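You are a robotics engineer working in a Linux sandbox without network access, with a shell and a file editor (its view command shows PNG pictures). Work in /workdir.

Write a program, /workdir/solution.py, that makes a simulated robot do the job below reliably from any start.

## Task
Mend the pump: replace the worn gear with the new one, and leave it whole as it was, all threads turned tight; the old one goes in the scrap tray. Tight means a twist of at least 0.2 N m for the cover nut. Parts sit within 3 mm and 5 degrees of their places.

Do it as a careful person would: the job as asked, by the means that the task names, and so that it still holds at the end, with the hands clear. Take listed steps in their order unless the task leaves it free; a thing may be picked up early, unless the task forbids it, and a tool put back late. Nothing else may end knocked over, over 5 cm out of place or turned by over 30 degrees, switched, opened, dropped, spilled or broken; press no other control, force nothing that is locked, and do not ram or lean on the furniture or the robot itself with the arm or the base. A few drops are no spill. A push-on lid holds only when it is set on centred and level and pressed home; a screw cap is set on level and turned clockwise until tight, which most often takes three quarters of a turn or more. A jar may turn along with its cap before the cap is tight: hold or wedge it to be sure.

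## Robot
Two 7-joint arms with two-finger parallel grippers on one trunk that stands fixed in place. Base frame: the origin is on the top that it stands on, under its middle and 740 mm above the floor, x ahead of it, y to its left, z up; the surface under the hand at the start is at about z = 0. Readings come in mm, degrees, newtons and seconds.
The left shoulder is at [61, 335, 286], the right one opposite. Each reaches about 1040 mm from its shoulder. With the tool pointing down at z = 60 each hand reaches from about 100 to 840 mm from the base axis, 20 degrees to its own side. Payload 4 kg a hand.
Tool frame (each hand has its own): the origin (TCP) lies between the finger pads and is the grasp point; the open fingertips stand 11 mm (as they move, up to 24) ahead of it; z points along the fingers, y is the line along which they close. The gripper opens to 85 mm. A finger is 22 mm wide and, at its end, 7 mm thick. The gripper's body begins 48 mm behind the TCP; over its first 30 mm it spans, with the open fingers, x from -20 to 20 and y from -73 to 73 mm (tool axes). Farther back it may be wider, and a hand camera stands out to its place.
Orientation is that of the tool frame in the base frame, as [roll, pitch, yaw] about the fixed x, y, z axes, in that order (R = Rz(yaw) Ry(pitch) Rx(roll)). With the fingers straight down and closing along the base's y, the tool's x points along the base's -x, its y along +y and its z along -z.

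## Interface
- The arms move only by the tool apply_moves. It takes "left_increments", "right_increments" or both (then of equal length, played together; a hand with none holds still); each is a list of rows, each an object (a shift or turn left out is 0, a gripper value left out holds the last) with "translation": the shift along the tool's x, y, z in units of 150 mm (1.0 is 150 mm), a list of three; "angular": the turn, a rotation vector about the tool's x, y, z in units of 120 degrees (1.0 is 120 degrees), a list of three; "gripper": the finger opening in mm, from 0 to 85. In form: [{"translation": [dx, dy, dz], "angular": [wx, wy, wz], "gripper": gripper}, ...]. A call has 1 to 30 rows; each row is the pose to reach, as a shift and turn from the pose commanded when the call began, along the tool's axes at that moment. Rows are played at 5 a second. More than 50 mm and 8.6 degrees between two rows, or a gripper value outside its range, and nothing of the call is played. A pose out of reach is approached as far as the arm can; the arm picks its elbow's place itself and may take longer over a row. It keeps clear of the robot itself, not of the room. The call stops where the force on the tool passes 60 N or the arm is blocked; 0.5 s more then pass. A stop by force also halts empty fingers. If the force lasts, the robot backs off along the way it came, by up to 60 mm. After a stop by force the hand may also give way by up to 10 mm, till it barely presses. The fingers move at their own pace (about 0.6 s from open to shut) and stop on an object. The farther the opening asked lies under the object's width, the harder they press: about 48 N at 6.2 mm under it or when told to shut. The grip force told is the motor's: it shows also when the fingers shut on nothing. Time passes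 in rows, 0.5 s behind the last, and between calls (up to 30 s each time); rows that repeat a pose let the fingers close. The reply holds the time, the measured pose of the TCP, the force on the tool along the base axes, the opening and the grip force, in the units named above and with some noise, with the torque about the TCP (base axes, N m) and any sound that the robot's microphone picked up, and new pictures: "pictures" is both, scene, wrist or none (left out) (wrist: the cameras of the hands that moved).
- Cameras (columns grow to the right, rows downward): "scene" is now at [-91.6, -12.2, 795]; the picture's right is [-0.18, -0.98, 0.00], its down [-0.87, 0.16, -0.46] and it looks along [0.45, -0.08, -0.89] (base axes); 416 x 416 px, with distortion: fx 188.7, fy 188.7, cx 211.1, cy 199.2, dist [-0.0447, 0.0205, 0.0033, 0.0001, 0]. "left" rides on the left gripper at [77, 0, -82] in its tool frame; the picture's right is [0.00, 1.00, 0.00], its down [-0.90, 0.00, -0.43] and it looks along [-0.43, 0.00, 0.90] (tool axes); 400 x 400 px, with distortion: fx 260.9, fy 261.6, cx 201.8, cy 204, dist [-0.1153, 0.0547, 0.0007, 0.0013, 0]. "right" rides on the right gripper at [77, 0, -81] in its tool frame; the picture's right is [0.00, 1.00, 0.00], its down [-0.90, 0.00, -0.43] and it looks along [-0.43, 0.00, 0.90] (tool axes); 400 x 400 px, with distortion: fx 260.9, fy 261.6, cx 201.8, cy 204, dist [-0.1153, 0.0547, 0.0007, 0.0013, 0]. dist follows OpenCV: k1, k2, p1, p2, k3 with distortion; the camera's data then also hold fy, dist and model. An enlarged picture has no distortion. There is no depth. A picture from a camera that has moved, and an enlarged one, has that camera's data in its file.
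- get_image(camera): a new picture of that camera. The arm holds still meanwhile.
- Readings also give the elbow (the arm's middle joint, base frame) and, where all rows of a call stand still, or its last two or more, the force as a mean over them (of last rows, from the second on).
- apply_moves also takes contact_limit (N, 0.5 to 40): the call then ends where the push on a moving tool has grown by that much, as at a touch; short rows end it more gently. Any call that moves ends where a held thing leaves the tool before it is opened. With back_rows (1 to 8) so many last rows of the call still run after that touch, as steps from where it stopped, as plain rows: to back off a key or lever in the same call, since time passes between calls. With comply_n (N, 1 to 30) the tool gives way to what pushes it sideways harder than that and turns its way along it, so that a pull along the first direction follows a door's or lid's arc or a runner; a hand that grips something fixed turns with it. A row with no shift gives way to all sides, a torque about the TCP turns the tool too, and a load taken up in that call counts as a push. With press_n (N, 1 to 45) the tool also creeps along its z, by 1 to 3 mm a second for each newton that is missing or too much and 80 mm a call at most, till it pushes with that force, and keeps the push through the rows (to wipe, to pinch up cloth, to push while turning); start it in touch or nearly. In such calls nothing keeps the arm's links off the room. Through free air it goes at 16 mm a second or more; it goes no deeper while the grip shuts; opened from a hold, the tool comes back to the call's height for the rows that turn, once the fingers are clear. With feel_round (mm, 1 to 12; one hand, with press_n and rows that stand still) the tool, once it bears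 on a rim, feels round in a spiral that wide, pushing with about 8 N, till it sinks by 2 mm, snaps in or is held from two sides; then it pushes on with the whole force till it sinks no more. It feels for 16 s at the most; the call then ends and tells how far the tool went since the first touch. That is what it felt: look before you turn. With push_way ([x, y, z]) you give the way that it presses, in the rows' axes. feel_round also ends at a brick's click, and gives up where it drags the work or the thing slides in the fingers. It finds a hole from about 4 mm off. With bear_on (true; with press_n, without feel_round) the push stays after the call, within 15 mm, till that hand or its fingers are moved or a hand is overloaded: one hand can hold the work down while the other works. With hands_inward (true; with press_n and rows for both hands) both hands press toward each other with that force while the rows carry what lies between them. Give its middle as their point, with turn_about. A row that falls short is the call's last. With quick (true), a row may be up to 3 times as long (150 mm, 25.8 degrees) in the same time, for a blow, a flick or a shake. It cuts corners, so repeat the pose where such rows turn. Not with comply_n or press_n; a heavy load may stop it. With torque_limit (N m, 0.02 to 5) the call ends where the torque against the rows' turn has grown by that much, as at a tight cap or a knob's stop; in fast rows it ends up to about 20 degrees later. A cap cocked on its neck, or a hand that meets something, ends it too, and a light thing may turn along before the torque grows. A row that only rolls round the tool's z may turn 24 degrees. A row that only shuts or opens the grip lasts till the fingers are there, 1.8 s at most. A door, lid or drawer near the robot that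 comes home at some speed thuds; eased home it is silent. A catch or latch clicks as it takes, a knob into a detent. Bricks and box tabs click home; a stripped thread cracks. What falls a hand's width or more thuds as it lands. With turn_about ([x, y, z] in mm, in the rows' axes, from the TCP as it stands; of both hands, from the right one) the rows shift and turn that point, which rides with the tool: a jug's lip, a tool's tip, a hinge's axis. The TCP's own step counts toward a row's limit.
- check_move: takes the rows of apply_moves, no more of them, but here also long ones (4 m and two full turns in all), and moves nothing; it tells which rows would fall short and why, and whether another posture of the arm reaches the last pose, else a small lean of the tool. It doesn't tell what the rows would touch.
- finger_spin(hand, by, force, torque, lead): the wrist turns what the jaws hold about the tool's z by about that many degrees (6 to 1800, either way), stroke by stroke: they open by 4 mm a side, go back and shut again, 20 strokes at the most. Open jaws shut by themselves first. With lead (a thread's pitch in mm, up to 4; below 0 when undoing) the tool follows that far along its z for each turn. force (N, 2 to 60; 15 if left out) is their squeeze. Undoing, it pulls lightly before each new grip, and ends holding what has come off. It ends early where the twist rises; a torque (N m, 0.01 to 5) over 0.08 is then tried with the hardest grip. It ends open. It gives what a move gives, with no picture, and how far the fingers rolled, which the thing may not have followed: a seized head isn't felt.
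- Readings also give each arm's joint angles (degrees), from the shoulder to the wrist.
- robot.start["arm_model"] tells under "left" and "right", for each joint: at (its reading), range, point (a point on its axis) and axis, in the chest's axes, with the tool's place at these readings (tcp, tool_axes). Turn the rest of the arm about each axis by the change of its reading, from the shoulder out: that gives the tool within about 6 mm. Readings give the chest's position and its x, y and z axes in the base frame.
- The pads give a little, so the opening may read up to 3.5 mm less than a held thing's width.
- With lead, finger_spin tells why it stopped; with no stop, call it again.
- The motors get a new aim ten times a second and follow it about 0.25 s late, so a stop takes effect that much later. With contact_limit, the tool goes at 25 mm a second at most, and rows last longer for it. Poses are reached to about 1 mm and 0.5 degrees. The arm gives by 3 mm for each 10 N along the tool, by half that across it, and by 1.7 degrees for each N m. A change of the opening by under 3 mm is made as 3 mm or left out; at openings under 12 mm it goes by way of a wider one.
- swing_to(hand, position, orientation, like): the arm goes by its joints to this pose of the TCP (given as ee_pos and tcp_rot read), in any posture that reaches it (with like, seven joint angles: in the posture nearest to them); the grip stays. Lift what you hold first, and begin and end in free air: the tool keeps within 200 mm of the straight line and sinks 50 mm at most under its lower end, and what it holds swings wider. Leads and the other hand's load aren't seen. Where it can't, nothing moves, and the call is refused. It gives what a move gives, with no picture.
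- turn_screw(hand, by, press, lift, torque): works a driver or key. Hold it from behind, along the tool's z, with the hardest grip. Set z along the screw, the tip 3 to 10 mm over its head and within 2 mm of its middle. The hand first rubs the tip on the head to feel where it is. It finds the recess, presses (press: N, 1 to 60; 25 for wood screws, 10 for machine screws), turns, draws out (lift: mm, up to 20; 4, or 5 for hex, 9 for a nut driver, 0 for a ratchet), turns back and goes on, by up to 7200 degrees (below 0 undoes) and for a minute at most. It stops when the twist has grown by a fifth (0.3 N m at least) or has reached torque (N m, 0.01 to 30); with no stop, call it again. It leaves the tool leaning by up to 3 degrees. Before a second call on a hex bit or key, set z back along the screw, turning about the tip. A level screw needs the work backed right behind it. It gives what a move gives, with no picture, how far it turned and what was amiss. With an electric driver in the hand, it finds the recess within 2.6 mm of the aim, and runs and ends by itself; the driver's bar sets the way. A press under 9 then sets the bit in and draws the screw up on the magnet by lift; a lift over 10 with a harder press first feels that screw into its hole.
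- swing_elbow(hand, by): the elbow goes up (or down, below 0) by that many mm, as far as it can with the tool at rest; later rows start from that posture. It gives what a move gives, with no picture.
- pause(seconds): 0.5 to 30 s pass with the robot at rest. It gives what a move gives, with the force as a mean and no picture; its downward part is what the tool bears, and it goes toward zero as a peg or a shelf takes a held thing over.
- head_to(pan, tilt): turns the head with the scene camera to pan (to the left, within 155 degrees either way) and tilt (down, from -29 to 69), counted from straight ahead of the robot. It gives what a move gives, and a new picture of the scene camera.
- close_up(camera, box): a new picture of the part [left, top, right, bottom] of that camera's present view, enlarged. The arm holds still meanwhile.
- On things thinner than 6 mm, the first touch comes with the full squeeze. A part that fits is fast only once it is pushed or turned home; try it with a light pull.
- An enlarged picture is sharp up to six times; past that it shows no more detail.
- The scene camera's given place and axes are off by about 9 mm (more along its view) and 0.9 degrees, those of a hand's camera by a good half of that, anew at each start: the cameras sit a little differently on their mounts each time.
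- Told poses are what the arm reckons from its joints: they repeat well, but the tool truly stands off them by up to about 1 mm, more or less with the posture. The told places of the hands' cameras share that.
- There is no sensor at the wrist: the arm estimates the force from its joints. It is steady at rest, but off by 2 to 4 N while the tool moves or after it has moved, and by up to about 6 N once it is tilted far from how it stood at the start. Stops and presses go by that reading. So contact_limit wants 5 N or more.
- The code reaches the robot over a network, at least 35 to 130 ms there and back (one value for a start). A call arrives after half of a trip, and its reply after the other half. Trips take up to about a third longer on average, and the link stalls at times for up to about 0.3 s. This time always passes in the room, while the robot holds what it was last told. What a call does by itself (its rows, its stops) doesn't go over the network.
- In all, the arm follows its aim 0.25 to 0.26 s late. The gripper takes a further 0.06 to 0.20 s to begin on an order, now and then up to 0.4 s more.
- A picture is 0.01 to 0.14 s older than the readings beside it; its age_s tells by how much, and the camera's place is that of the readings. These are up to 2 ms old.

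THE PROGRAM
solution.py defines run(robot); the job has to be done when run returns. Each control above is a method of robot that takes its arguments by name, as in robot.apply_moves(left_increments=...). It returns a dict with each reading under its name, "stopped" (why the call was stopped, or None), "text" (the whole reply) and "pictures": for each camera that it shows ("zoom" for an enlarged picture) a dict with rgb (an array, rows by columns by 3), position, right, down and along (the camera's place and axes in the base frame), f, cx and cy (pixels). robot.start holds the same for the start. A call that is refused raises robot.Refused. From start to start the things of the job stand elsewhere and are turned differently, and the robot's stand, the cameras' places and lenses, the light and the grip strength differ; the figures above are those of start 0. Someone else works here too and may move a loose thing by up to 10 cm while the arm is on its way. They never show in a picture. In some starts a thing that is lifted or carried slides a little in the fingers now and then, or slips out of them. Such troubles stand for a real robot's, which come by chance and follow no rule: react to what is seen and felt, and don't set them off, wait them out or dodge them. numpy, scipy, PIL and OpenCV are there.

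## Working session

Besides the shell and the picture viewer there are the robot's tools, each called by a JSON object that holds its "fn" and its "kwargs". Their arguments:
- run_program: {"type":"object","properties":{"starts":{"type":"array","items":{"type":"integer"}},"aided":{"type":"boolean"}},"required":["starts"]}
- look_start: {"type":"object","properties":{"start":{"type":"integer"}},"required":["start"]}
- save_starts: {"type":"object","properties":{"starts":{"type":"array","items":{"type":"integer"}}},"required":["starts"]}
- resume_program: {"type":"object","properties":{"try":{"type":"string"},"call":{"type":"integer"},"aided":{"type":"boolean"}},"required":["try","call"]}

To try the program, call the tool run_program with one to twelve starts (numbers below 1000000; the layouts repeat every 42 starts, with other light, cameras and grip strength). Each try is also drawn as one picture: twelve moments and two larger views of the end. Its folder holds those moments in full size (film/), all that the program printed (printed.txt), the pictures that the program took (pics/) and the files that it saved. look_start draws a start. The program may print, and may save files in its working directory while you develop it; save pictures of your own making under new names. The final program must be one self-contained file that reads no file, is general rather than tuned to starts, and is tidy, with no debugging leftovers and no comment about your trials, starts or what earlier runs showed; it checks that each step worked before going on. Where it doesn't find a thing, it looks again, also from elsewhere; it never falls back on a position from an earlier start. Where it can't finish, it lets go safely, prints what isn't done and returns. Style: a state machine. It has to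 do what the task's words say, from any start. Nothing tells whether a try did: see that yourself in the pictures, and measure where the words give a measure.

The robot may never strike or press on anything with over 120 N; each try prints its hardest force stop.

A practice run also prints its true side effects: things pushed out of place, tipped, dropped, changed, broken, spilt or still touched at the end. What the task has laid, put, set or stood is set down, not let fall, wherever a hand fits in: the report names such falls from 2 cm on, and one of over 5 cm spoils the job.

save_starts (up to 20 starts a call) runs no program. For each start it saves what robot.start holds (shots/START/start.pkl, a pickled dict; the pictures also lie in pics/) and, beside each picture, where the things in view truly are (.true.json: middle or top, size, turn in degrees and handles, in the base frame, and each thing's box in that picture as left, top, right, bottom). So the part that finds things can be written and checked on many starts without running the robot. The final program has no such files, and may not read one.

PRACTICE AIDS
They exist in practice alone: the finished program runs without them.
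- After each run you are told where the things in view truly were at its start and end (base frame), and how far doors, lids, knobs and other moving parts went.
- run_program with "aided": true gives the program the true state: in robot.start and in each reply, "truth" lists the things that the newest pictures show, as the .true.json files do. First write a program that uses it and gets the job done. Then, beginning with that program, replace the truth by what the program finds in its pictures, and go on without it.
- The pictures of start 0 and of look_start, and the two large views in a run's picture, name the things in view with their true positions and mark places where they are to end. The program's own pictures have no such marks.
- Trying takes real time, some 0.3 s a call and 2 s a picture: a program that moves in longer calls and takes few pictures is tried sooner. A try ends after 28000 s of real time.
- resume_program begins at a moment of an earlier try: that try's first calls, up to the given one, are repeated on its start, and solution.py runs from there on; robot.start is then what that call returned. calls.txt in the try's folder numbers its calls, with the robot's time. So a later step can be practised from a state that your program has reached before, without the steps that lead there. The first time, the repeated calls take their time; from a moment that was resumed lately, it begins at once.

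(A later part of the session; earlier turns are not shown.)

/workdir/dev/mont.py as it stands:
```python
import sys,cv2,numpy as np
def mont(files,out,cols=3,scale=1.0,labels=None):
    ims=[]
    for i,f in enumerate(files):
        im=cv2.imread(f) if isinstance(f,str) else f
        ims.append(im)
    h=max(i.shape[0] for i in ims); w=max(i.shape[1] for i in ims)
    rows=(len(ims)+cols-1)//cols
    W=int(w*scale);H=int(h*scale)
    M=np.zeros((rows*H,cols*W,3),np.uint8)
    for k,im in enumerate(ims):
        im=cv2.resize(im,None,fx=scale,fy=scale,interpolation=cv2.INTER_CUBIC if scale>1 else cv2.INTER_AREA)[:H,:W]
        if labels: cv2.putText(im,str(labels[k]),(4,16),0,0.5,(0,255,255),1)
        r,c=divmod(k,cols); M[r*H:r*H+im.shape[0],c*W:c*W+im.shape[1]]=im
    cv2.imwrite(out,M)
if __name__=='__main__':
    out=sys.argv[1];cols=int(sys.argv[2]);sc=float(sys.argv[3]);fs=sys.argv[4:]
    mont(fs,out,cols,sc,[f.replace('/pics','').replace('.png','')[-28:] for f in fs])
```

```bash
cd /workdir; cat src/h_job.py
```

```text
# ---------------------------------------------------------------------------
# The job
# ---------------------------------------------------------------------------

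class State(enum.Enum):
    SURVEY = "finding the pump"
    MEASURE_PUMP = "measuring the pump"
    FIND_NEW_GEAR = "finding the new gear"
    UNDO_NUT = "undoing the cover nuts"
    PARK_NUT = "laying the cover nuts aside"
    PARK_COVER = "taking the cover off"
    LOOK_INSIDE = "finding the worn gear"
    SCRAP_WORN_GEAR = "putting the worn gear into the scrap tray"
    FIT_NEW_GEAR = "putting the new gear in"
    FIT_COVER = "putting the cover on"
    START_NUT = "putting the cover nuts on"
    TIGHTEN_NUT = "tightening the cover nuts"
    INSPECT = "looking the pump over"
    DONE = "done"


MOST_VISITS = 12
TURNING_GRIP = Grip(38, 26.5, 42)
TIGHT_TORQUES = (0.45, 0.45, 0.38, 0.32)


class Job:
    """A state machine. Each state looks whether its aim is met, and else does one step toward it."""

    def __init__(self, robot):
        self.bench = Bench(robot)
        self.stud, self.pocket, self.scrapping_arm = 0, 0, None

    def run(self):
        state, visits = State.SURVEY, collections.Counter()
        while state is not State.DONE:
            visits[state, self.stud] += 1
            if visits[state, self.stud] > MOST_VISITS:
                return self.give_up(state)
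            try:
                state = getattr(self, state.name.lower())()
            except Setback as setback:
                print(f"Setback while {state.value}: {setback}.")
                self.recover()
        print("The pump is mended.")

    def give_up(self, state):
        self.recover()
        with contextlib.suppress(Setback):
            for arm in self.bench.arms:
                self.bench.rise(arm, REST_HEIGHT)
        states = list(State)
        print("Not done:", "; ".join(left.value for left in states[states.index(state):-1]) + ".")

    def recover(self):
        """Empties the hands without letting anything fall, and lifts them clear."""
        bench = self.bench
        for arm in bench.arms:
            with contextlib.suppress(Setback):
                bench.link.call("pause", seconds=0.5)
                arm.aim = arm.pose
                arm.mind_load(None)
                if arm.held:
                    bench.lift(arm)
                    bench.set_aside(arm.held, arm)
            with contextlib.suppress(Setback):
                if arm.held:
                    arm.held.sure = False
                    arm.feel_to(shift(z=-arm.held.pose[2, 3] - 10) @ arm.aim, PUSH)
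            with contextlib.suppress(Setback):
                if arm.held or arm.reading("finger_force") > 5:
                    arm.let_go(min(85.0, max(arm.gap + 16, 30.0)))
                bench.rise(arm, 170)

    # Seats

    @property
    def nut(self):
        return self.bench.nuts[self.stud]

    def nut_seat(self, height=NUT_SEAT):
        return shift(STUDS[self.stud], 0, height)

    def nut_is_on_stud(self):
        return self.bench.sits_at(self.nut, self.nut_seat(), THREAD_START - NUT_SEAT + 2.5)

    def is_aside(self, part):
        return not self.bench.over_pump(part.middle)

    # Getting to know the bench

    def survey(self):
        bench, pump = self.bench, None
        for arm in bench.arms:
            bench.rise(arm, REST_HEIGHT - 30)
        for arm in sorted(bench.arms, key=lambda arm: arm.outward * arm.aim[1, 3]):
            bench.rest(arm)
        bench.link.call("head_to", pan=0, tilt=62)
        bench.leaflet = find_leaflet(bench.scene.close_up(bench.scene.shoot(), np.array([480.0, 0, 100]), 520))
        for view in bench.scene_views():
            if pump is None:
                pump = find_pump(view, bench.leaflet_solids())
            if bench.tray.pose is None:
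                bench.tray.pose = next((flat_pose(*point[:2], 0) for point in bench.sightings(bench.tray, view)), None)
            if pump is not None and bench.tray.pose is not None:
                break
        if pump is None:
            raise Setback("the pump is not in view")
        bench.pump = pump
        bench.cover.seen_at(bench.pump @ shift(z=HOUSING_TOP))
        for nut, x in zip(bench.nuts, STUDS):
            nut.seen_at(bench.pump @ shift(x, 0, NUT_SEAT))
        bench.worker = self.scrapping_arm = min(bench.arms, key=self.awkwardness)
        return State.MEASURE_PUMP

    def awkwardness(self, arm):
        def radius(part):
            return norm((spot(part.pose) - arm.shoulder)[:2])

        tray = self.bench.tray
        return (sum(max(0.0, 300 - radius(nut), radius(nut) - 620) for nut in self.bench.nuts)
                + (0.0 if tray.pose is None else 0.1 * radius(tray)))

    def measure_pump(self):
        self.bench.calibrate(self.bench.worker)
        return State.FIND_NEW_GEAR

    def find_new_gear(self):
        self.bench.locate(self.bench.new_gear)
        return State.UNDO_NUT

    # Opening the pump

    def come_to_nut(self, sense):
        """Brings the open fingers round the nut, wound up for a stroke; gives the stroke's angle."""
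        bench, arm = self.bench, self.bench.worker
        for half in (150, 125, 100, 70):
            tool = self.turning_pose(-sense * half)
            if bench.begin([grasp(arm, tool, TURNING_GRIP)], self.nut):
                break
        else:
            raise Setback("the nut is out of reach")
        if not (bench.check(arm, self.nut) and self.nut_is_on_stud()):
            self.nut.sure = False
            raise Setback("the nut is not seen on its stud")
        tool = self.turning_pose(-sense * half)
        arm.slide(shift(z=25) @ tool)
        if arm.feel_to(tool, PUSH) > 3:
            raise Setback("the fingers met something at the nut")
        ends = [half + end for end in (150, 125, 100, 70) if arm.can_follow(arm.rolled(sense * (half + end)))]
        return half, max(ends, default=half)

    def turning_pose(self, twist):
        """The hand on the stud's axis at the nut's height."""
        height = np.clip(self.nut.pose[2, 3], NUT_SEAT, THREAD_START) + TURNING_GRIP.height
        point = spot(self.bench.pump @ self.nut_seat(height))
        return shift(*point) @ turn(z=bearing(point - self.bench.worker.shoulder) + twist) @ FINGERS_DOWN

    def stroke(self, angle, **limits):
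        """Grips the nut and turns it; tells why the turn ended early, or None."""
        arm = self.bench.worker
        arm.grip(TURNING_GRIP.width)
        before = arm.twist()
        why = arm.play(arm.rolled(angle, angle / 360 * THREAD_PITCH), **limits)
        self.nut.pose = shift(z=(arm.twist() - before) / 360 * THREAD_PITCH) @ self.nut.pose
        return why

    def wind_back(self, twist):
        arm = self.bench.worker
        arm.play([arm.aim, *arm.rolled(twist - arm.twist()), self.turning_pose(twist)], TURNING_GRIP.opening)

    def undo_nut(self):
        self.bench.locate(self.nut)
        if self.nut_is_on_stud():
            self.unscrew()
        return State.PARK_NUT

    def unscrew(self):
        """Turns the nut off its thread and lifts it."""
        bench, arm = self.bench, self.bench.worker
        half, angle = self.come_to_nut(1)
        for _ in range(int(12 * 360 / angle)):
            self.stroke(angle)
            if self.nut.pose[2, 3] > THREAD_START - 0.5 and self.nut_is_free():
                break
            self.wind_back(-half)
        else:
            raise Setback("the nut does not come free")
        self.nut.pose = bench.pump @ self.nut_seat(THREAD_START)
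        arm.let_go(TURNING_GRIP.opening)
        arm.slide(shift(z=THREAD_START + COVER_NUT.straight.height + 2 - arm.aim[2, 3]) @ arm.aim)
        self.nut.sure = False
        arm.take_hold(self.nut, COVER_NUT.straight.width)
        bench.lift(arm)

    def nut_is_free(self):
        """Pulls lightly: a nut that is off its thread rises with the hand."""
        arm = self.bench.worker
        aim, height, force = arm.aim, arm.pose[2, 3], arm.reading("contact_force")[2]
        arm.play([shift(z=2.5) @ aim, shift(z=5) @ aim, shift(z=5) @ aim])
        free = arm.pose[2, 3] > height + 3.2 and arm.reading("contact_force")[2] > force - 7
        arm.play([shift(z=2.5) @ aim, aim])
        return free

    def park_nut(self):
        bench = self.bench
        if not bench.holder(self.nut):
            bench.locate(self.nut)
            if self.nut_is_on_stud():
                return State.UNDO_NUT
            if self.is_aside(self.nut):
                self.stud = 1 - self.stud
                return State.UNDO_NUT if self.stud else State.PARK_COVER
        bench.set_aside(self.nut, bench.worker)
        return State.PARK_NUT

    def park_cover(self):
        bench = self.bench
        bench.locate(bench.cover)
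        if self.is_aside(bench.cover):
            return State.LOOK_INSIDE
        bench.set_aside(bench.cover, bench.worker)
        return State.PARK_COVER

    def look_inside(self):
        bench = self.bench
        middle = place(bench.pump, [0, 0, HOUSING_TOP])
        camera, view = bench.look_at(middle, 60)
        view = camera.close_up(view, middle, 50)
        rustiness = [sample(rust(view), view.project(place(bench.pump, at_height(circle(9, x), HOUSING_TOP)))).mean()
                     for x in POCKETS]
        if abs(rustiness[0] - rustiness[1]) < 0.2:
            raise Setback("neither gear looks worn")
        self.pocket = int(np.argmax(rustiness))
        bench.worn_gear.seen_at(bench.pump @ flat_pose(POCKETS[self.pocket], 0, TOOTH_ANGLE / 2, GEAR_SEAT))
        bench.drive_gear.seen_at(bench.pump @ shift(POCKETS[1 - self.pocket], 0, GEAR_SEAT))
        return State.SCRAP_WORN_GEAR

    # Changing the gear

    def scrap_worn_gear(self):
        bench, gear = self.bench, self.bench.worn_gear
        bench.locate(bench.tray)
        if not (bench.is_in_tray(gear) and bench.tray_holds_something()):
            bench.locate(gear)
        if bench.is_in_tray(gear):
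            return State.FIT_NEW_GEAR
        arm = bench.take(gear, bench.grasps(self.scrapping_arm, gear, to_right=False))
        if arm and not bench.put_in_tray(arm):
            self.scrapping_arm = bench.other(arm)
        if not arm or arm.held:
            bench.set_aside(gear, self.scrapping_arm)
        return State.SCRAP_WORN_GEAR

    def fit(self, part, seat, entry):
        """Puts a part on its seat if it can be taken squarely, and else stands it up within reach."""
        bench = self.bench
        heading = yaw_of(bench.pump) if bench.over_pump(part.middle) else None
        if bench.take(part, straight_grasps(bench.worker, part, heading)):
            bench.insert(bench.worker, seat, entry)
        else:
            bench.set_aside(part, bench.worker)

    def fit_new_gear(self):
        bench, gear = self.bench, self.bench.new_gear
        bench.locate(gear)
        if bench.sits_at(gear, shift(POCKETS[self.pocket], 0, GEAR_SEAT)):
            return State.FIT_COVER
        bench.recheck(bench.drive_gear)
        meshing = TOOTH_ANGLE / 2 - yaw_of(inverse(bench.pump) @ bench.drive_gear.pose)
        self.fit(gear, flat_pose(POCKETS[self.pocket], 0, meshing, GEAR_SEAT), HOUSING_TOP)
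        return State.FIT_NEW_GEAR

    # Closing the pump

    def fit_cover(self):
        bench, seat = self.bench, shift(z=HOUSING_TOP)
        bench.locate(bench.cover)
        if bench.sits_at(bench.cover, seat):
            return State.START_NUT
        self.fit(bench.cover, seat, STUD_TOP)
        return State.FIT_COVER

    def start_nut(self):
        self.bench.locate(self.nut)
        if self.nut_is_on_stud():
            return State.TIGHTEN_NUT
        self.fit(self.nut, self.nut_seat(THREAD_START), STUD_TOP)
        return State.START_NUT

    def tighten_nut(self):
        bench, arm = self.bench, self.bench.worker
        bench.locate(self.nut)
        if not self.nut_is_on_stud():
            return State.START_NUT
        half, angle = self.come_to_nut(-1)
        torques = iter(TIGHT_TORQUES)
        for _ in range(int(12 * 360 / angle)):
            overdue = self.nut.pose[2, 3] < NUT_SEAT - 1
            if self.stroke(-angle, torque_limit=0.4) or overdue:
                if self.nut_is_tight(next(torques, TIGHT_TORQUES[-1]) if overdue else TIGHT_TORQUES[0]):
                    break
            self.wind_back(half)
        else:
            raise Setback("the nut does not get tight")
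        arm.set_gap(TURNING_GRIP.opening)
        bench.back_off(arm)
        self.nut.pose, self.nut.sure = bench.pump @ self.nut_seat(), False
        bench.locate(self.nut)
        if not bench.sits_at(self.nut, self.nut_seat()):
            if self.nut_is_on_stud():
                self.unscrew()
            raise Setback("the nut got tight before it was down on the cover")
        self.stud = 1 - self.stud
        return State.START_NUT if self.stud else State.INSPECT

    def nut_is_tight(self, torque):
        """Tight means that the twist rises to the torque twice running."""
        arm = self.bench.worker
        for _ in range(2):
            reply = self.bench.link.call("finger_spin", hand=arm.side, by=90, force=25, torque=torque, lead=THREAD_PITCH)
            arm.aim = arm.pose
            if "torque" not in (reply["stopped"] or ""):
                return False
        return True

    def inspect(self):
        bench = self.bench
        if not (bench.recheck(bench.cover) and bench.sits_at(bench.cover, shift(z=HOUSING_TOP))):
            raise Setback("the cover is not seen on its seat")
        for arm in bench.arms:
            bench.rise(arm, REST_HEIGHT - 100)
        return State.DONE


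def run(robot):
    Job(robot).run()
```

```bash
cd /workdir; for s in 16 20 24 25; do echo "=== $s"; grep -v check_move runs/021_start$s/log.txt | cut -c1-220 | awk '/TEST DROP/{c++} {print}' | tail -60 | head -45; done
```

```text
=== 16
[ 256]   free? False err [-0.6 -0.3  0.3] dyaw -2.0 ttilt 0
[ 269]   free? True err [-0.6 -0.3  1.2] dyaw -1.0 ttilt 0
[ 274] PARK_NUT 1 call 135
[ 277]   spot cover nut [333.1 119. ] view 24
[ 284]   lowered lean 0 short 8.5
[ 284]   check cover nut [26] 0.86 [333.6 119.6  -0. ] y-150.0 t0.0 err [ 0.6 -0.4 -0.5] dyaw -1.0 ttilt 0
[ 284] PARK_COVER 0 call 146
[ 287]   spot cover [ 78.1 134.1] view 27
[ 290]   check cover [29] 0.84 [213.2  88.6  50.9] y-89.8 t0.0 err [ 0.2 -1.4 -0.1] dyaw 0.2 ttilt 0
[ 297]   take cover ('right', 'lean 0 gap 28.1') 2
[ 297]   TEST DROP cover [161.7 111.4  84.1]
[ 300] Setback while taking the cover off: the cover left the fingers.
[ 315]   measure cover [ 85.5 114.8  10. ] False [32, 34] 0.28 [106.6 128.4  64.5] y-89.9 t0.3 err [31.5 18.4 64.5] dyaw -22.9 ttilt 180
[ 321]   measure cover [ 70.  109.6  10. ] False [36, 38] 0.46 [106.6 128.4  64.5] y-89.9 t0.3 err [31.5 18.4 64.5] dyaw -22.9 ttilt 180
[ 328]   measure cover [213.  89.  60.] True [40, 42] 0.69 [212.9  88.8  43.3] y-89.9 t1.7 err [137.9 -21.6  43.3] dyaw -22.9 ttilt 180
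[ 333]   spot cover [-42.1 133.8] view 43
[ 336]   check cover [45] 0.77 [213.2  88.9  43.2] y-89.9 t1.4 err [138.2 -21.3  43.2] dyaw -22.9 ttilt 180
[ 341] Setback while taking the cover off: the fingers shut at 0 mm, not at 28 mm.
[ 354]   measure cover [213.   88.9  60. ] True [48, 50] 0.72 [212.9  88.5  42.1] y-89.9 t0.4 err [137.8 -21.4  42.1] dyaw -22.9 ttilt 180
[ 359]   spot cover [258.3 -91. ] view 51
[ 364]   check cover [53] 0.75 [212.7  89.9  42.1] y-89.9 t0.0 err [137.7 -20.1  42.1] dyaw -22.9 ttilt 180
[ 369] Setback while taking the cover off: the fingers shut at 0 mm, not at 28 mm.
[ 384]   measure cover [213.   89.3  60. ] True [56, 58] 0.67 [213.1  89.5  43. ] y-89.8 t0.7 err [138.  -20.4  43. ] dyaw -22.8 ttilt 180
[ 390]   spot cover [183.2 -90.8] view 59
[ 393]   check cover [61] 0.64 [213.2  88.4  43. ] y-89.9 t0.0 err [138.2 -21.6  43. ] dyaw -22.9 ttilt 180
[ 398] Setback while taking the cover off: the fingers shut at 0 mm, not at 28 mm.
[ 410]   measure cover [212.9  89.3  60. ] True [64, 66] 0.70 [212.9  88.3  42. ] y-89.9 t0.3 err [137.9 -21.6  42. ] dyaw -22.9 ttilt 180
[ 415]   spot cover [258.2 -90.6] view 67
[ 420]   check cover [69] 0.73 [213.  90.  42.] y-89.9 t0.0 err [138. -20.  42.] dyaw -22.9 ttilt 180
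[ 425] Setback while taking the cover off: the fingers shut at 0 mm, not at 28 mm.
[ 439]   measure cover [213.2  89.3  60. ] True [72, 74] 0.68 [212.6  89.3  42.3] y-89.8 t0.7 err [137.6 -20.6  42.3] dyaw -22.8 ttilt 180
[ 445]   spot cover [183.5 -90.7] view 75
[ 449]   check cover [77] 0.72 [213.1  88.6  42.3] y-89.9 t0.0 err [138.1 -21.4  42.3] dyaw -22.9 ttilt 180
[ 454] Setback while taking the cover off: the fingers shut at 0 mm, not at 28 mm.
[ 466]   measure cover [213.   89.1  60. ] True [80, 82] 0.71 [212.8  88.6  42.1] y-89.9 t0.3 err [137.8 -21.4  42.1] dyaw -22.9 ttilt 180
[ 470]   spot cover [258.2 -90.9] view 83
[ 475]   check cover [85] 0.73 [213.1  90.   42.1] y-89.9 t0.0 err [138.1 -20.   42.1] dyaw -22.9 ttilt 180
[ 480] Setback while taking the cover off: the fingers shut at 0 mm, not at 28 mm.
[ 496]   measure cover [213.3  89.3  60. ] True [88, 90] 0.66 [212.9  89.5  41.9] y-89.6 t1.3 err [138.  -20.3  41.9] dyaw -22.6 ttilt 180
[ 501]   spot cover [183.6 -90.7] view 91
[ 504]   check cover [93] 0.72 [213.   88.9  41.9] y-89.9 t0.0 err [138.  -21.1  41.9] dyaw -22.9 ttilt 180
[ 509] Setback while taking the cover off: the fingers shut at 0 mm, not at 28 mm.
[ 522]   measure cover [212.8  89.3  60. ] True [96, 98] 0.67 [213.   88.5  42.2] y-89.9 t0.3 err [138.  -21.4  42.2] dyaw -22.9 ttilt 180
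[ 527]   spot cover [258.  -90.7] view 99
[ 532]   check cover [101] 0.73 [212.7  89.8  42.2] y-89.9 t0.0 err [137.7 -20.2  42.2] dyaw -22.9 ttilt 180
=== 20
[ 549]   take worn gear None 964
[ 549] Setback while putting the worn gear into the scrap tray: no hand can take the worn gear.
[ 568]   measure worn gear [  73.9 -250.1   15. ] True [86, 88] 0.91 [  92.2 -247.1   29.8] y153.8 t124.1 err [0.4 0.3 1.7] dyaw -13.2 ttilt 124
[ 568]   take worn gear None 25
[ 584]   spot worn gear [93.8 96.8] view 89
[ 584]   take worn gear None 25
[ 588]   spot worn gear [ 241.4 -159.6] view 90
[ 594]   take worn gear None 964
[ 594] Setback while putting the worn gear into the scrap tray: no hand can take the worn gear.
[ 614]   measure worn gear [  73.9 -250.5   15. ] True [93, 95] 0.91 [  92.4 -247.1   29.8] y153.9 t124.1 err [0.7 0.3 1.7] dyaw -13.1 ttilt 124
[ 614]   take worn gear None 25
[ 629]   spot worn gear [93.8 96.8] view 96
[ 629]   take worn gear None 25
[ 634]   spot worn gear [ 241.4 -159.6] view 97
[ 639]   take worn gear None 964
[ 639] Setback while putting the worn gear into the scrap tray: no hand can take the worn gear.
[ 659]   measure worn gear [  74.1 -249.9   15. ] True [100, 102] 0.91 [  92.3 -246.9   29.7] y153.9 t124.0 err [0.6 0.5 1.7] dyaw -13.1 ttilt 124
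[ 659]   take worn gear None 25
[ 676]   spot worn gear [93.8 96.8] view 103
[ 676]   take worn gear None 25
[ 680]   spot worn gear [ 241.4 -159.6] view 104
[ 685]   take worn gear None 964
[ 685] Setback while putting the worn gear into the scrap tray: no hand can take the worn gear.
[ 705]   measure worn gear [  73.9 -250.4   15. ] True [107, 109] 0.90 [  92.7 -247.1   29.7] y154.0 t124.2 err [1.  0.3 1.6] dyaw -13.0 ttilt 124
[ 705]   take worn gear None 25
[ 721]   spot worn gear [93.8 96.8] view 110
[ 721]   take worn gear None 25
[ 725]   spot worn gear [ 241.4 -159.6] view 111
[ 730]   take worn gear None 964
[ 730] Setback while putting the worn gear into the scrap tray: no hand can take the worn gear.
[ 750]   measure worn gear [  74.  -249.9   15. ] True [114, 116] 0.91 [  92.3 -247.4   29.5] y153.9 t124.0 err [0.6 0.  1.5] dyaw -13.1 ttilt 124
[ 750]   take worn gear None 25
[ 766]   spot worn gear [93.8 96.8] view 117
[ 766]   take worn gear None 25
[ 771]   spot worn gear [ 241.4 -159.6] view 118
[ 776]   take worn gear None 956
[ 776] Setback while putting the worn gear into the scrap tray: no hand can take the worn gear.
[ 796]   measure worn gear [  74.1 -250.4   15. ] True [121, 123] 0.90 [  92.4 -247.2   29.7] y153.9 t124.0 err [0.7 0.2 1.7] dyaw -13.1 ttilt 124
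[ 796]   take worn gear None 25
[ 813]   spot worn gear [93.8 96.8] view 124
[ 813]   take worn gear None 25
[ 818]   spot worn gear [ 241.4 -159.6] view 125
[ 823]   take worn gear None 964
[ 823] Setback while putting the worn gear into the scrap tray: no hand can take the worn gear.
[ 842]   measure worn gear [  74.2 -249.7   15. ] True [128, 130] 0.90 [  92.7 -247.1   29.5] y153.8 t123.9 err [0.9 0.3 1.5] dyaw -13.2 ttilt 124
=== 24
[ 391] FIT_NEW_GEAR 0 call 245
[ 396]   check drive gear [60] 0.96 [212.1   4.   25.5] y-90.2 t0.0 err [-0.9 -1.  -0. ] dyaw -0.2 ttilt 0
[ 396]   take new gear None 10
[ 400]   spot new gear [213.1 138.9] view 61
[ 405]   check new gear [63] 0.90 [236.2 386.4   0. ] y-23.6 t0.0 err [-0.8 -0.6 -0.5] dyaw -0.6 ttilt 0
[ 413]   take new gear ('right', 'lean 12 gap 36.0') 686
[ 415]   TEST DROP new gear [213.1 138.9  25. ]
[ 418] Setback while putting the new gear in: the new gear left the fingers.
[ 428]   measure new gear [213.9 138.7  15. ] True [66, 68] 0.90 [212.7 137.8  -0. ] y-31.5 t0.0 err [-0.3 -2.2 -0.5] dyaw -0.5 ttilt 0
[ 436]   check drive gear [71] 0.96 [211.3   3.6  25.5] y-90.2 t0.0 err [-1.7 -1.4 -0. ] dyaw -0.2 ttilt 0
[ 439]   check new gear [73] 0.92 [212.8 139.2  -0. ] y-31.6 t0.0 err [-0.2 -0.8 -0.5] dyaw -0.6 ttilt 0
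[ 444]   take new gear ('right', 'lean 0 gap 12.0') 10
[ 449]   hold new gear [75] 0.90 [ 0.   0.2 50.6] tilt 0.3 err [-0.2  0.8  0.6] dyaw -0.8 ttilt 0
[ 453]   push_home True [-0.1  0.2 -0.1] err [-1.2  0.  -0.1] dyaw -0.3 ttilt 0
[ 455]   check new gear [77] 0.85 [211.3 -25.6  25.5] y71.8 t0.0 err [-1.7 -0.6 -0. ] dyaw -0.2 ttilt 0
[ 455] FIT_COVER 0 call 306
[ 457]   check cover [79] 0.86 [333.1  48.    0. ] y-90.8 t0.0 err [-0.9 -0.   0. ] dyaw -0.8 ttilt 0
[ 464]   take cover ('right', 'lean 0 gap 27.9') 2
[ 465]   hold cover [81] 0.85 [-0.1 -0.  32.3] tilt 0.2 err [0.1 0.2 0.2] dyaw -0.7 ttilt 0
[ 467]   TEST DROP cover [211.5  -9.7  76.5]
[ 469] Setback while putting the cover on: the cover left the fingers.
[ 482]   measure cover [211.5  -9.8  60. ] True [84, 86] 0.75 [212.1  -8.9  51.2] y-90.3 t0.3 err [-0.9  0.1  0.2] dyaw -0.3 ttilt 0
[ 482] START_NUT 0 call 337
[ 482]   take cover nut None 0
[ 482] Setback while putting the cover nuts on: no hand can take the cover nut.
[ 492]   measure cover nut [407.3 -58.4  15. ] True [89, 91] 0.86 [407.3 -59.5  26.4] y165.0 t179.2 err [-0.9  0.7 -1.1] dyaw -6.0 ttilt 180
[ 492]   take cover nut None 0
[ 492] Setback while putting the cover nuts on: no hand can take the cover nut.
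[ 502]   measure cover nut [407.1 -58.6  15. ] True [94, 96] 0.86 [407.2 -59.6  25.9] y165.0 t179.1 err [-1.   0.5 -1.6] dyaw -6.0 ttilt 180
[ 502]   take cover nut None 0
[ 502] Setback while putting the cover nuts on: no hand can take the cover nut.
[ 513]   measure cover nut [407.  -58.1  15. ] True [99, 101] 0.86 [407.  -59.3  25.9] y165.0 t179.1 err [-1.2  0.7 -1.6] dyaw -6.0 ttilt 180
[ 513]   take cover nut None 0
[ 513] Setback while putting the cover nuts on: no hand can take the cover nut.
[ 522]   measure cover nut [407.  -58.4  15. ] True [104, 106] 0.85 [407.5 -59.7  26.3] y164.9 t179.3 err [-0.7  0.4 -1.2] dyaw -6.1 ttilt 180
[ 522]   take cover nut None 0
[ 522] Setback while putting the cover nuts on: no hand can take the cover nut.
[ 533]   measure cover nut [406.9 -58.4  15. ] True [109, 111] 0.86 [407.4 -59.8  25.7] y164.9 t179.1 err [-0.8  0.3 -1.8] dyaw -6.1 ttilt 180
[ 533]   take cover nut None 0
[ 533] Setback while putting the cover nuts on: no hand can take the cover nut.
[ 543]   measure cover nut [407.2 -58.2  15. ] True [114, 116] 0.84 [406.9 -59.3  26.5] y164.9 t179.2 err [-1.2  0.7 -1. ] dyaw -6.1 ttilt 180
[ 543]   take cover nut None 0
[ 543] Setback while putting the cover nuts on: no hand can take the cover nut.
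[ 552]   measure cover nut [406.9 -58.2  15. ] True [119, 121] 0.84 [407.1 -59.8  25.9] y165.0 t179.2 err [-1.1  0.3 -1.6] dyaw -6.0 ttilt 180
[ 552]   take cover nut None 0
=== 25
[ 669]   measure cover [263.4 140.3  60. ] True [140, 142] 0.85 [261.  144.    7.5] y-90.0 t0.9 err [-180.1   22.1    7.5] dyaw 27.0 ttilt 180
[ 669]   take cover None 2
[ 677]   spot cover [293.4 -39.7] view 143
[ 677]   take cover None 2
[ 679]   spot cover [293.4 -39.7] view 144
[ 679]   take cover None 2
[ 679] Setback while putting the cover on: no hand can take the cover.
[ 688]   measure cover [263.4 140.3  60. ] True [147, 149] 1.00 [271.6 143.3  -0. ] y-90.0 t0.0 err [-169.4   21.3   -0. ] dyaw 27.0 ttilt 180
[ 688]   take cover None 2
[ 693]   spot cover [293.4 -39.7] view 150
[ 693]   take cover None 2
[ 695]   spot cover [293.4 -39.7] view 151
[ 695]   take cover None 2
[ 695] Setback while putting the cover on: no hand can take the cover.
[ 704]   measure cover [263.4 140.3  60. ] False [154, 156] 0.36 [271.6 143.3  -0. ] y-90.0 t0.0 err [-169.4   21.3   -0. ] dyaw 27.0 ttilt 180
[ 717]   measure cover [439.4 129.8  10. ] False [158, 160] 0.43 [271.6 143.3  -0. ] y-90.0 t0.0 err [-169.4   21.3   -0. ] dyaw 27.0 ttilt 180
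[ 736]   measure cover [263.4 140.3  60. ] True [164, 166] 0.96 [260.9 140.6   7.5] y-89.9 t0.9 err [-180.2   18.6    7.5] dyaw 27.1 ttilt 180
[ 736]   take cover None 2
[ 744]   spot cover [293.4 -39.7] view 167
[ 744]   take cover None 2
[ 746]   spot cover [293.4 -39.7] view 168
[ 746]   take cover None 2
[ 746] Setback while putting the cover on: no hand can take the cover.
[ 755]   measure cover [263.4 140.3  60. ] True [171, 173] 0.69 [271.2 146.9  -0. ] y-90.0 t0.0 err [-169.8   24.9   -0. ] dyaw 27.0 ttilt 180
[ 755]   take cover None 2
[ 760]   spot cover [293.4 -39.7] view 174
[ 760]   take cover None 2
[ 762]   spot cover [293.4 -39.7] view 175
[ 762]   take cover None 2
[ 762] Setback while putting the cover on: no hand can take the cover.
[ 772]   measure cover [263.4 140.3  60. ] False [178, 180] 0.41 [271.2 146.9  -0. ] y-90.0 t0.0 err [-169.8   24.9   -0. ] dyaw 27.0 ttilt 180
[ 783]   measure cover [442.3 128.   10. ] False [182, 184] 0.36 [271.2 146.9  -0. ] y-90.0 t0.0 err [-169.8   24.9   -0. ] dyaw 27.0 ttilt 180
[ 804]   measure cover [263.4 140.3  60. ] True [188, 190] 0.96 [261.4 140.9   7.5] y-89.9 t0.7 err [-179.7   18.9    7.5] dyaw 27.1 ttilt 180
[ 804]   take cover None 2
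[ 811]   spot cover [293.4 -39.7] view 191
[ 811]   take cover None 2
[ 814]   spot cover [293.4 -39.7] view 192
[ 814]   take cover None 2
[ 814] Setback while putting the cover on: no hand can take the cover.
[ 823]   measure cover [263.4 140.3  60. ] True [195, 197] 0.68 [271.1 146.7  -0. ] y-90.0 t0.0 err [-169.9   24.7   -0. ] dyaw 27.0 ttilt 180
[ 823]   take cover None 2
[ 827]   spot cover [293.4 -39.7] view 198
[ 827]   take cover None 2
[ 829]   spot cover [293.4 -39.7] view 199
[ 829]   take cover None 2
```

```bash
cd /workdir; cat dev/build.sh dev/v.py dev/lib.py dev/sub.py; ls runs/021_start16 | head -20
```

```text
#!/bin/bash
# build.sh final | dev [stop state]
cd /workdir; cat src/*.py > solution.py
if [ "$1" = dev ]; then sed "s/^STOP_AT = None/STOP_AT = ${2:+\'$2\'}${2:-None}/; s/'$2'$2/'$2'/" dev/hook.py >> solution.py; fi
python3 -c "import ast;ast.parse(open('solution.py').read())" && wc -l solution.py
# v.py run idx,idx.. [scale] [cols] [draw]
exec(open('/workdir/dev/lib.py').read())
imgs=[];labs=[]
sc=float(sys.argv[2]); cols=int(sys.argv[3]); dr=sys.argv[4]
for spec in sys.argv[5:]:
    run,ids=spec.split(':'); L=load(run)
    for i in eval('['+ids+']'):
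        v=logview(L,i); img=cv2.resize(v.rgb[...,::-1],None,fx=sc,fy=sc,interpolation=cv2.INTER_CUBIC)
        if 'p' in dr and v.e['pump'] is not None: draw(v,PUMP,v.e['pump'],sc,img,(255,0,0))
        if 'k' in dr:
            for k,(p,s) in zip(KINDS,v.e['parts']):
                if p is not None: draw(v,k.shape,p,sc,img,(0,0,255))
        if 'f' in dr:
            fs=[f for f in L['fits'] if i in f[1] and f[4][0] is not None]
            if fs: draw(v,KINDS[fs[-1][0]].shape,fs[-1][4][0],sc,img)
        imgs.append(img); labs.append(f"{run[4:]} {i} t{v.e['clock']:.0f}")
tile(imgs,cols,sys.argv[1],labs)
import glob,pickle,sys,json
sys.path.insert(0,'/workdir/dev')
from mont import mont
for f in sorted(glob.glob('/workdir/src/*.py')):
    exec(compile(open(f).read(),f,'exec'))
np.set_printoptions(precision=2,suppress=True,linewidth=170)
def draw(view,shape,pose,scale=2,img=None,col=(0,255,0),others=(),gain=1.0):
    if img is None: img=cv2.resize(np.clip(view.rgb[...,::-1]*gain,0,255).astype(np.uint8),None,fx=scale,fy=scale,interpolation=cv2.INTER_CUBIC)
    p,t=shape.seen_edges(pose,view.eye,[*view.hand,*others])
    for u in (view.project(place(pose,p))+0.5)*scale-0.5:
        if abs(u).max()<5000: cv2.circle(img,tuple(int(v) for v in np.round(u*16)),14,col,-1,cv2.LINE_AA,4)
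    return img
def rectify(view,pose,x0,x1,y0,y1,z,res):
    xs=np.arange(x0,x1,res); ys=np.arange(y1,y0,-res); X,Y=np.meshgrid(xs,ys)
    P=place(pose,np.dstack([X,Y,np.full_like(X,z,dtype=float)]))
    return sample(np.ascontiguousarray(view.rgb[...,::-1]),view.project(P))
def tool_of(l):
    T=np.eye(4); T[:3,3]=l[2][0]; T[:3,:3]=l[2][1]; return T
def fit_dims(items,start,spread,reaches):
    """items: list of (view, f) with f(numbers)->(shape,pose)"""
    start=np.array(start,float); spread=np.array(spread,float); n=start.copy()
    for reach in reaches:
        S=[];M=[];W=[]
        for view,f in items:
            s,pose=f(n); pts,tan=s.seen_edges(pose,view.eye,view.hand)
            px,ac=view.crossings(place(pose,pts),tan@pose[:3,:3].T); ins=view.lens.shows(px,4)
            ppm=view.pixels_per_mm(place(pose,pts).mean(0)); rp=max(2.0,reach*ppm)
            miss,st=view.nearest_edges(px,ac,rp); cols=[]
            for e in np.eye(len(n)):
                for h in(1e-4,-1e-4,1e-6):
                    s2,p2=f(n+h*e)
                    if s2 is s: q=pts
                    else: q=s2.seen_edges(p2,view.eye,view.hand)[0] if (len(s2.points)!=len(s.points) or not np.array_equal(s2.points,s.points) or str(s2.barrels)!=str(s.barrels)) else pts
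                    if len(q)==len(pts): break
                cols.append(((view.project(place(p2,q))-px)*ac).sum(1)/h if len(q)==len(pts) else 0*miss)
            S.append(np.stack(cols,1)/rp);M.append(miss/rp);W.append(st*ins)
        S,M,W=map(np.concatenate,(S,M,W)); step=np.zeros(len(n))
        for w in(1,.5,.25,.25):
            t=W/(1+((M-S@step)/w)**2)**2
            H=(S.T*t)@S+np.diag(spread**-2.); step=np.linalg.solve(H,(S.T*t)@M+(start-n)/spread**2)
        n+=step
    return n

def mkview(pic,corr=None,tc=None,hand=()):
    return View(pic,told_pose(pic),np.eye(4) if corr is None else corr,3.0,table_colour_in(pic['rgb']) if tc is None else tc,hand)
def truth_of(s):
    th={}
    for c in ['scene','left','right']:
        for t in json.load(open(f'/workdir/shots/{s}/pics/000_{c}.true.json'))['things']:
            if 'centre' in t: th[t['name']]=t
    return th

KINDS=[COVER_NUT,COVER_NUT,PUMP_COVER,SCRAP_TRAY,NEW_GEAR,WORN_GEAR,DRIVE_GEAR]
def load(run):
    f=glob.glob(f'/workdir/runs/{run}/log.pkl')[0]
    return pickle.load(open(f,'rb'))
def logview(L,i):
    e=L['views'][i]; pic={**e['pic'],'rgb':cv2.imdecode(e['pic']['rgb'],1)}
    hand=hand_shape(round(e['gap'])).solids_at(e['tool'])[:FINGER_SOLIDS] if e['tool'] is not None else []
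    if 'v2' not in L: e=dict(e,tc=e['tc']-[0,e['tc'][2]/2,0])
    v=View(pic,e['told'],e['corr'],25.0 if e['cam']=='scene' else 3.0,e['tc'],hand); v.e=e; v.idx=i
    return v
def tile(imgs,cols,out,labels=None):
    h=max(i.shape[0] for i in imgs); w=max(i.shape[1] for i in imgs)
    rows=-(-len(imgs)//cols); M=np.zeros((rows*h,cols*w,3),np.uint8)
    for k,i in enumerate(imgs):
        i=i.copy()
        if labels: cv2.putText(i,str(labels[k]),(4,16),0,0.55,(0,0,255),2)
        M[k//cols*h:k//cols*h+i.shape[0],k%cols*w:k%cols*w+i.shape[1]]=i
    cv2.imwrite(out,M)
def fakebench(e):
    b=Bench.__new__(Bench); b.pump=e['pump']; b.leaflet=e['leaflet']; b.posts=[]; b.arms=[]
    b.parts=[Part(k) for k in KINDS]
    for p,(pose,sure) in zip(b.parts,e['parts']): p.pose,p.sure=pose,sure
    b.nuts=b.parts[:2]; b.cover,b.tray,b.new_gear,b.worn_gear,b.drive_gear=b.parts[2:]
    return b
def terr(kind,pose,truth):
    T=[t for t in truth or [] if t['name']=={'cover':'pump cover'}.get(kind.name,kind.name) and 'centre' in t]
    if not T or pose is None: return 'no truth'
    c=place(pose,[0,0,{'cover':11,'cover nut':13.5,'scrap tray':15}.get(kind.name,21.5)]); t=min(T,key=lambda t:norm(c-t['centre']))
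    return 'err %s dyaw %.1f tilt %.1f/%s'%(c-t['centre'],wrap(yaw_of(pose)-t['yaw'],kind.symmetry),tilt_of(pose),t.get('tilt'))
def sub(f,a,b):
    f=f if '/' in f else __import__('glob').glob(f'/workdir/src/{f}_*.py')[0]
    s=open(f).read(); assert s.count(a)==1,(f,s.count(a),a); open(f,'w').write(s.replace(a,b))
def cut(f,a,b,new):
    f=f if '/' in f else __import__('glob').glob(f'/workdir/src/{f}_*.py')[0]
    s=open(f).read(); assert s.count(a)==1,(f,s.count(a),a); i=s.index(a); j=s.index(b,i+1) if b else len(s); open(f,'w').write(s[:i]+new+s[j:])
calls.txt
film
film.png
log.pkl
log.txt
pics
printed.txt
solution.py
```

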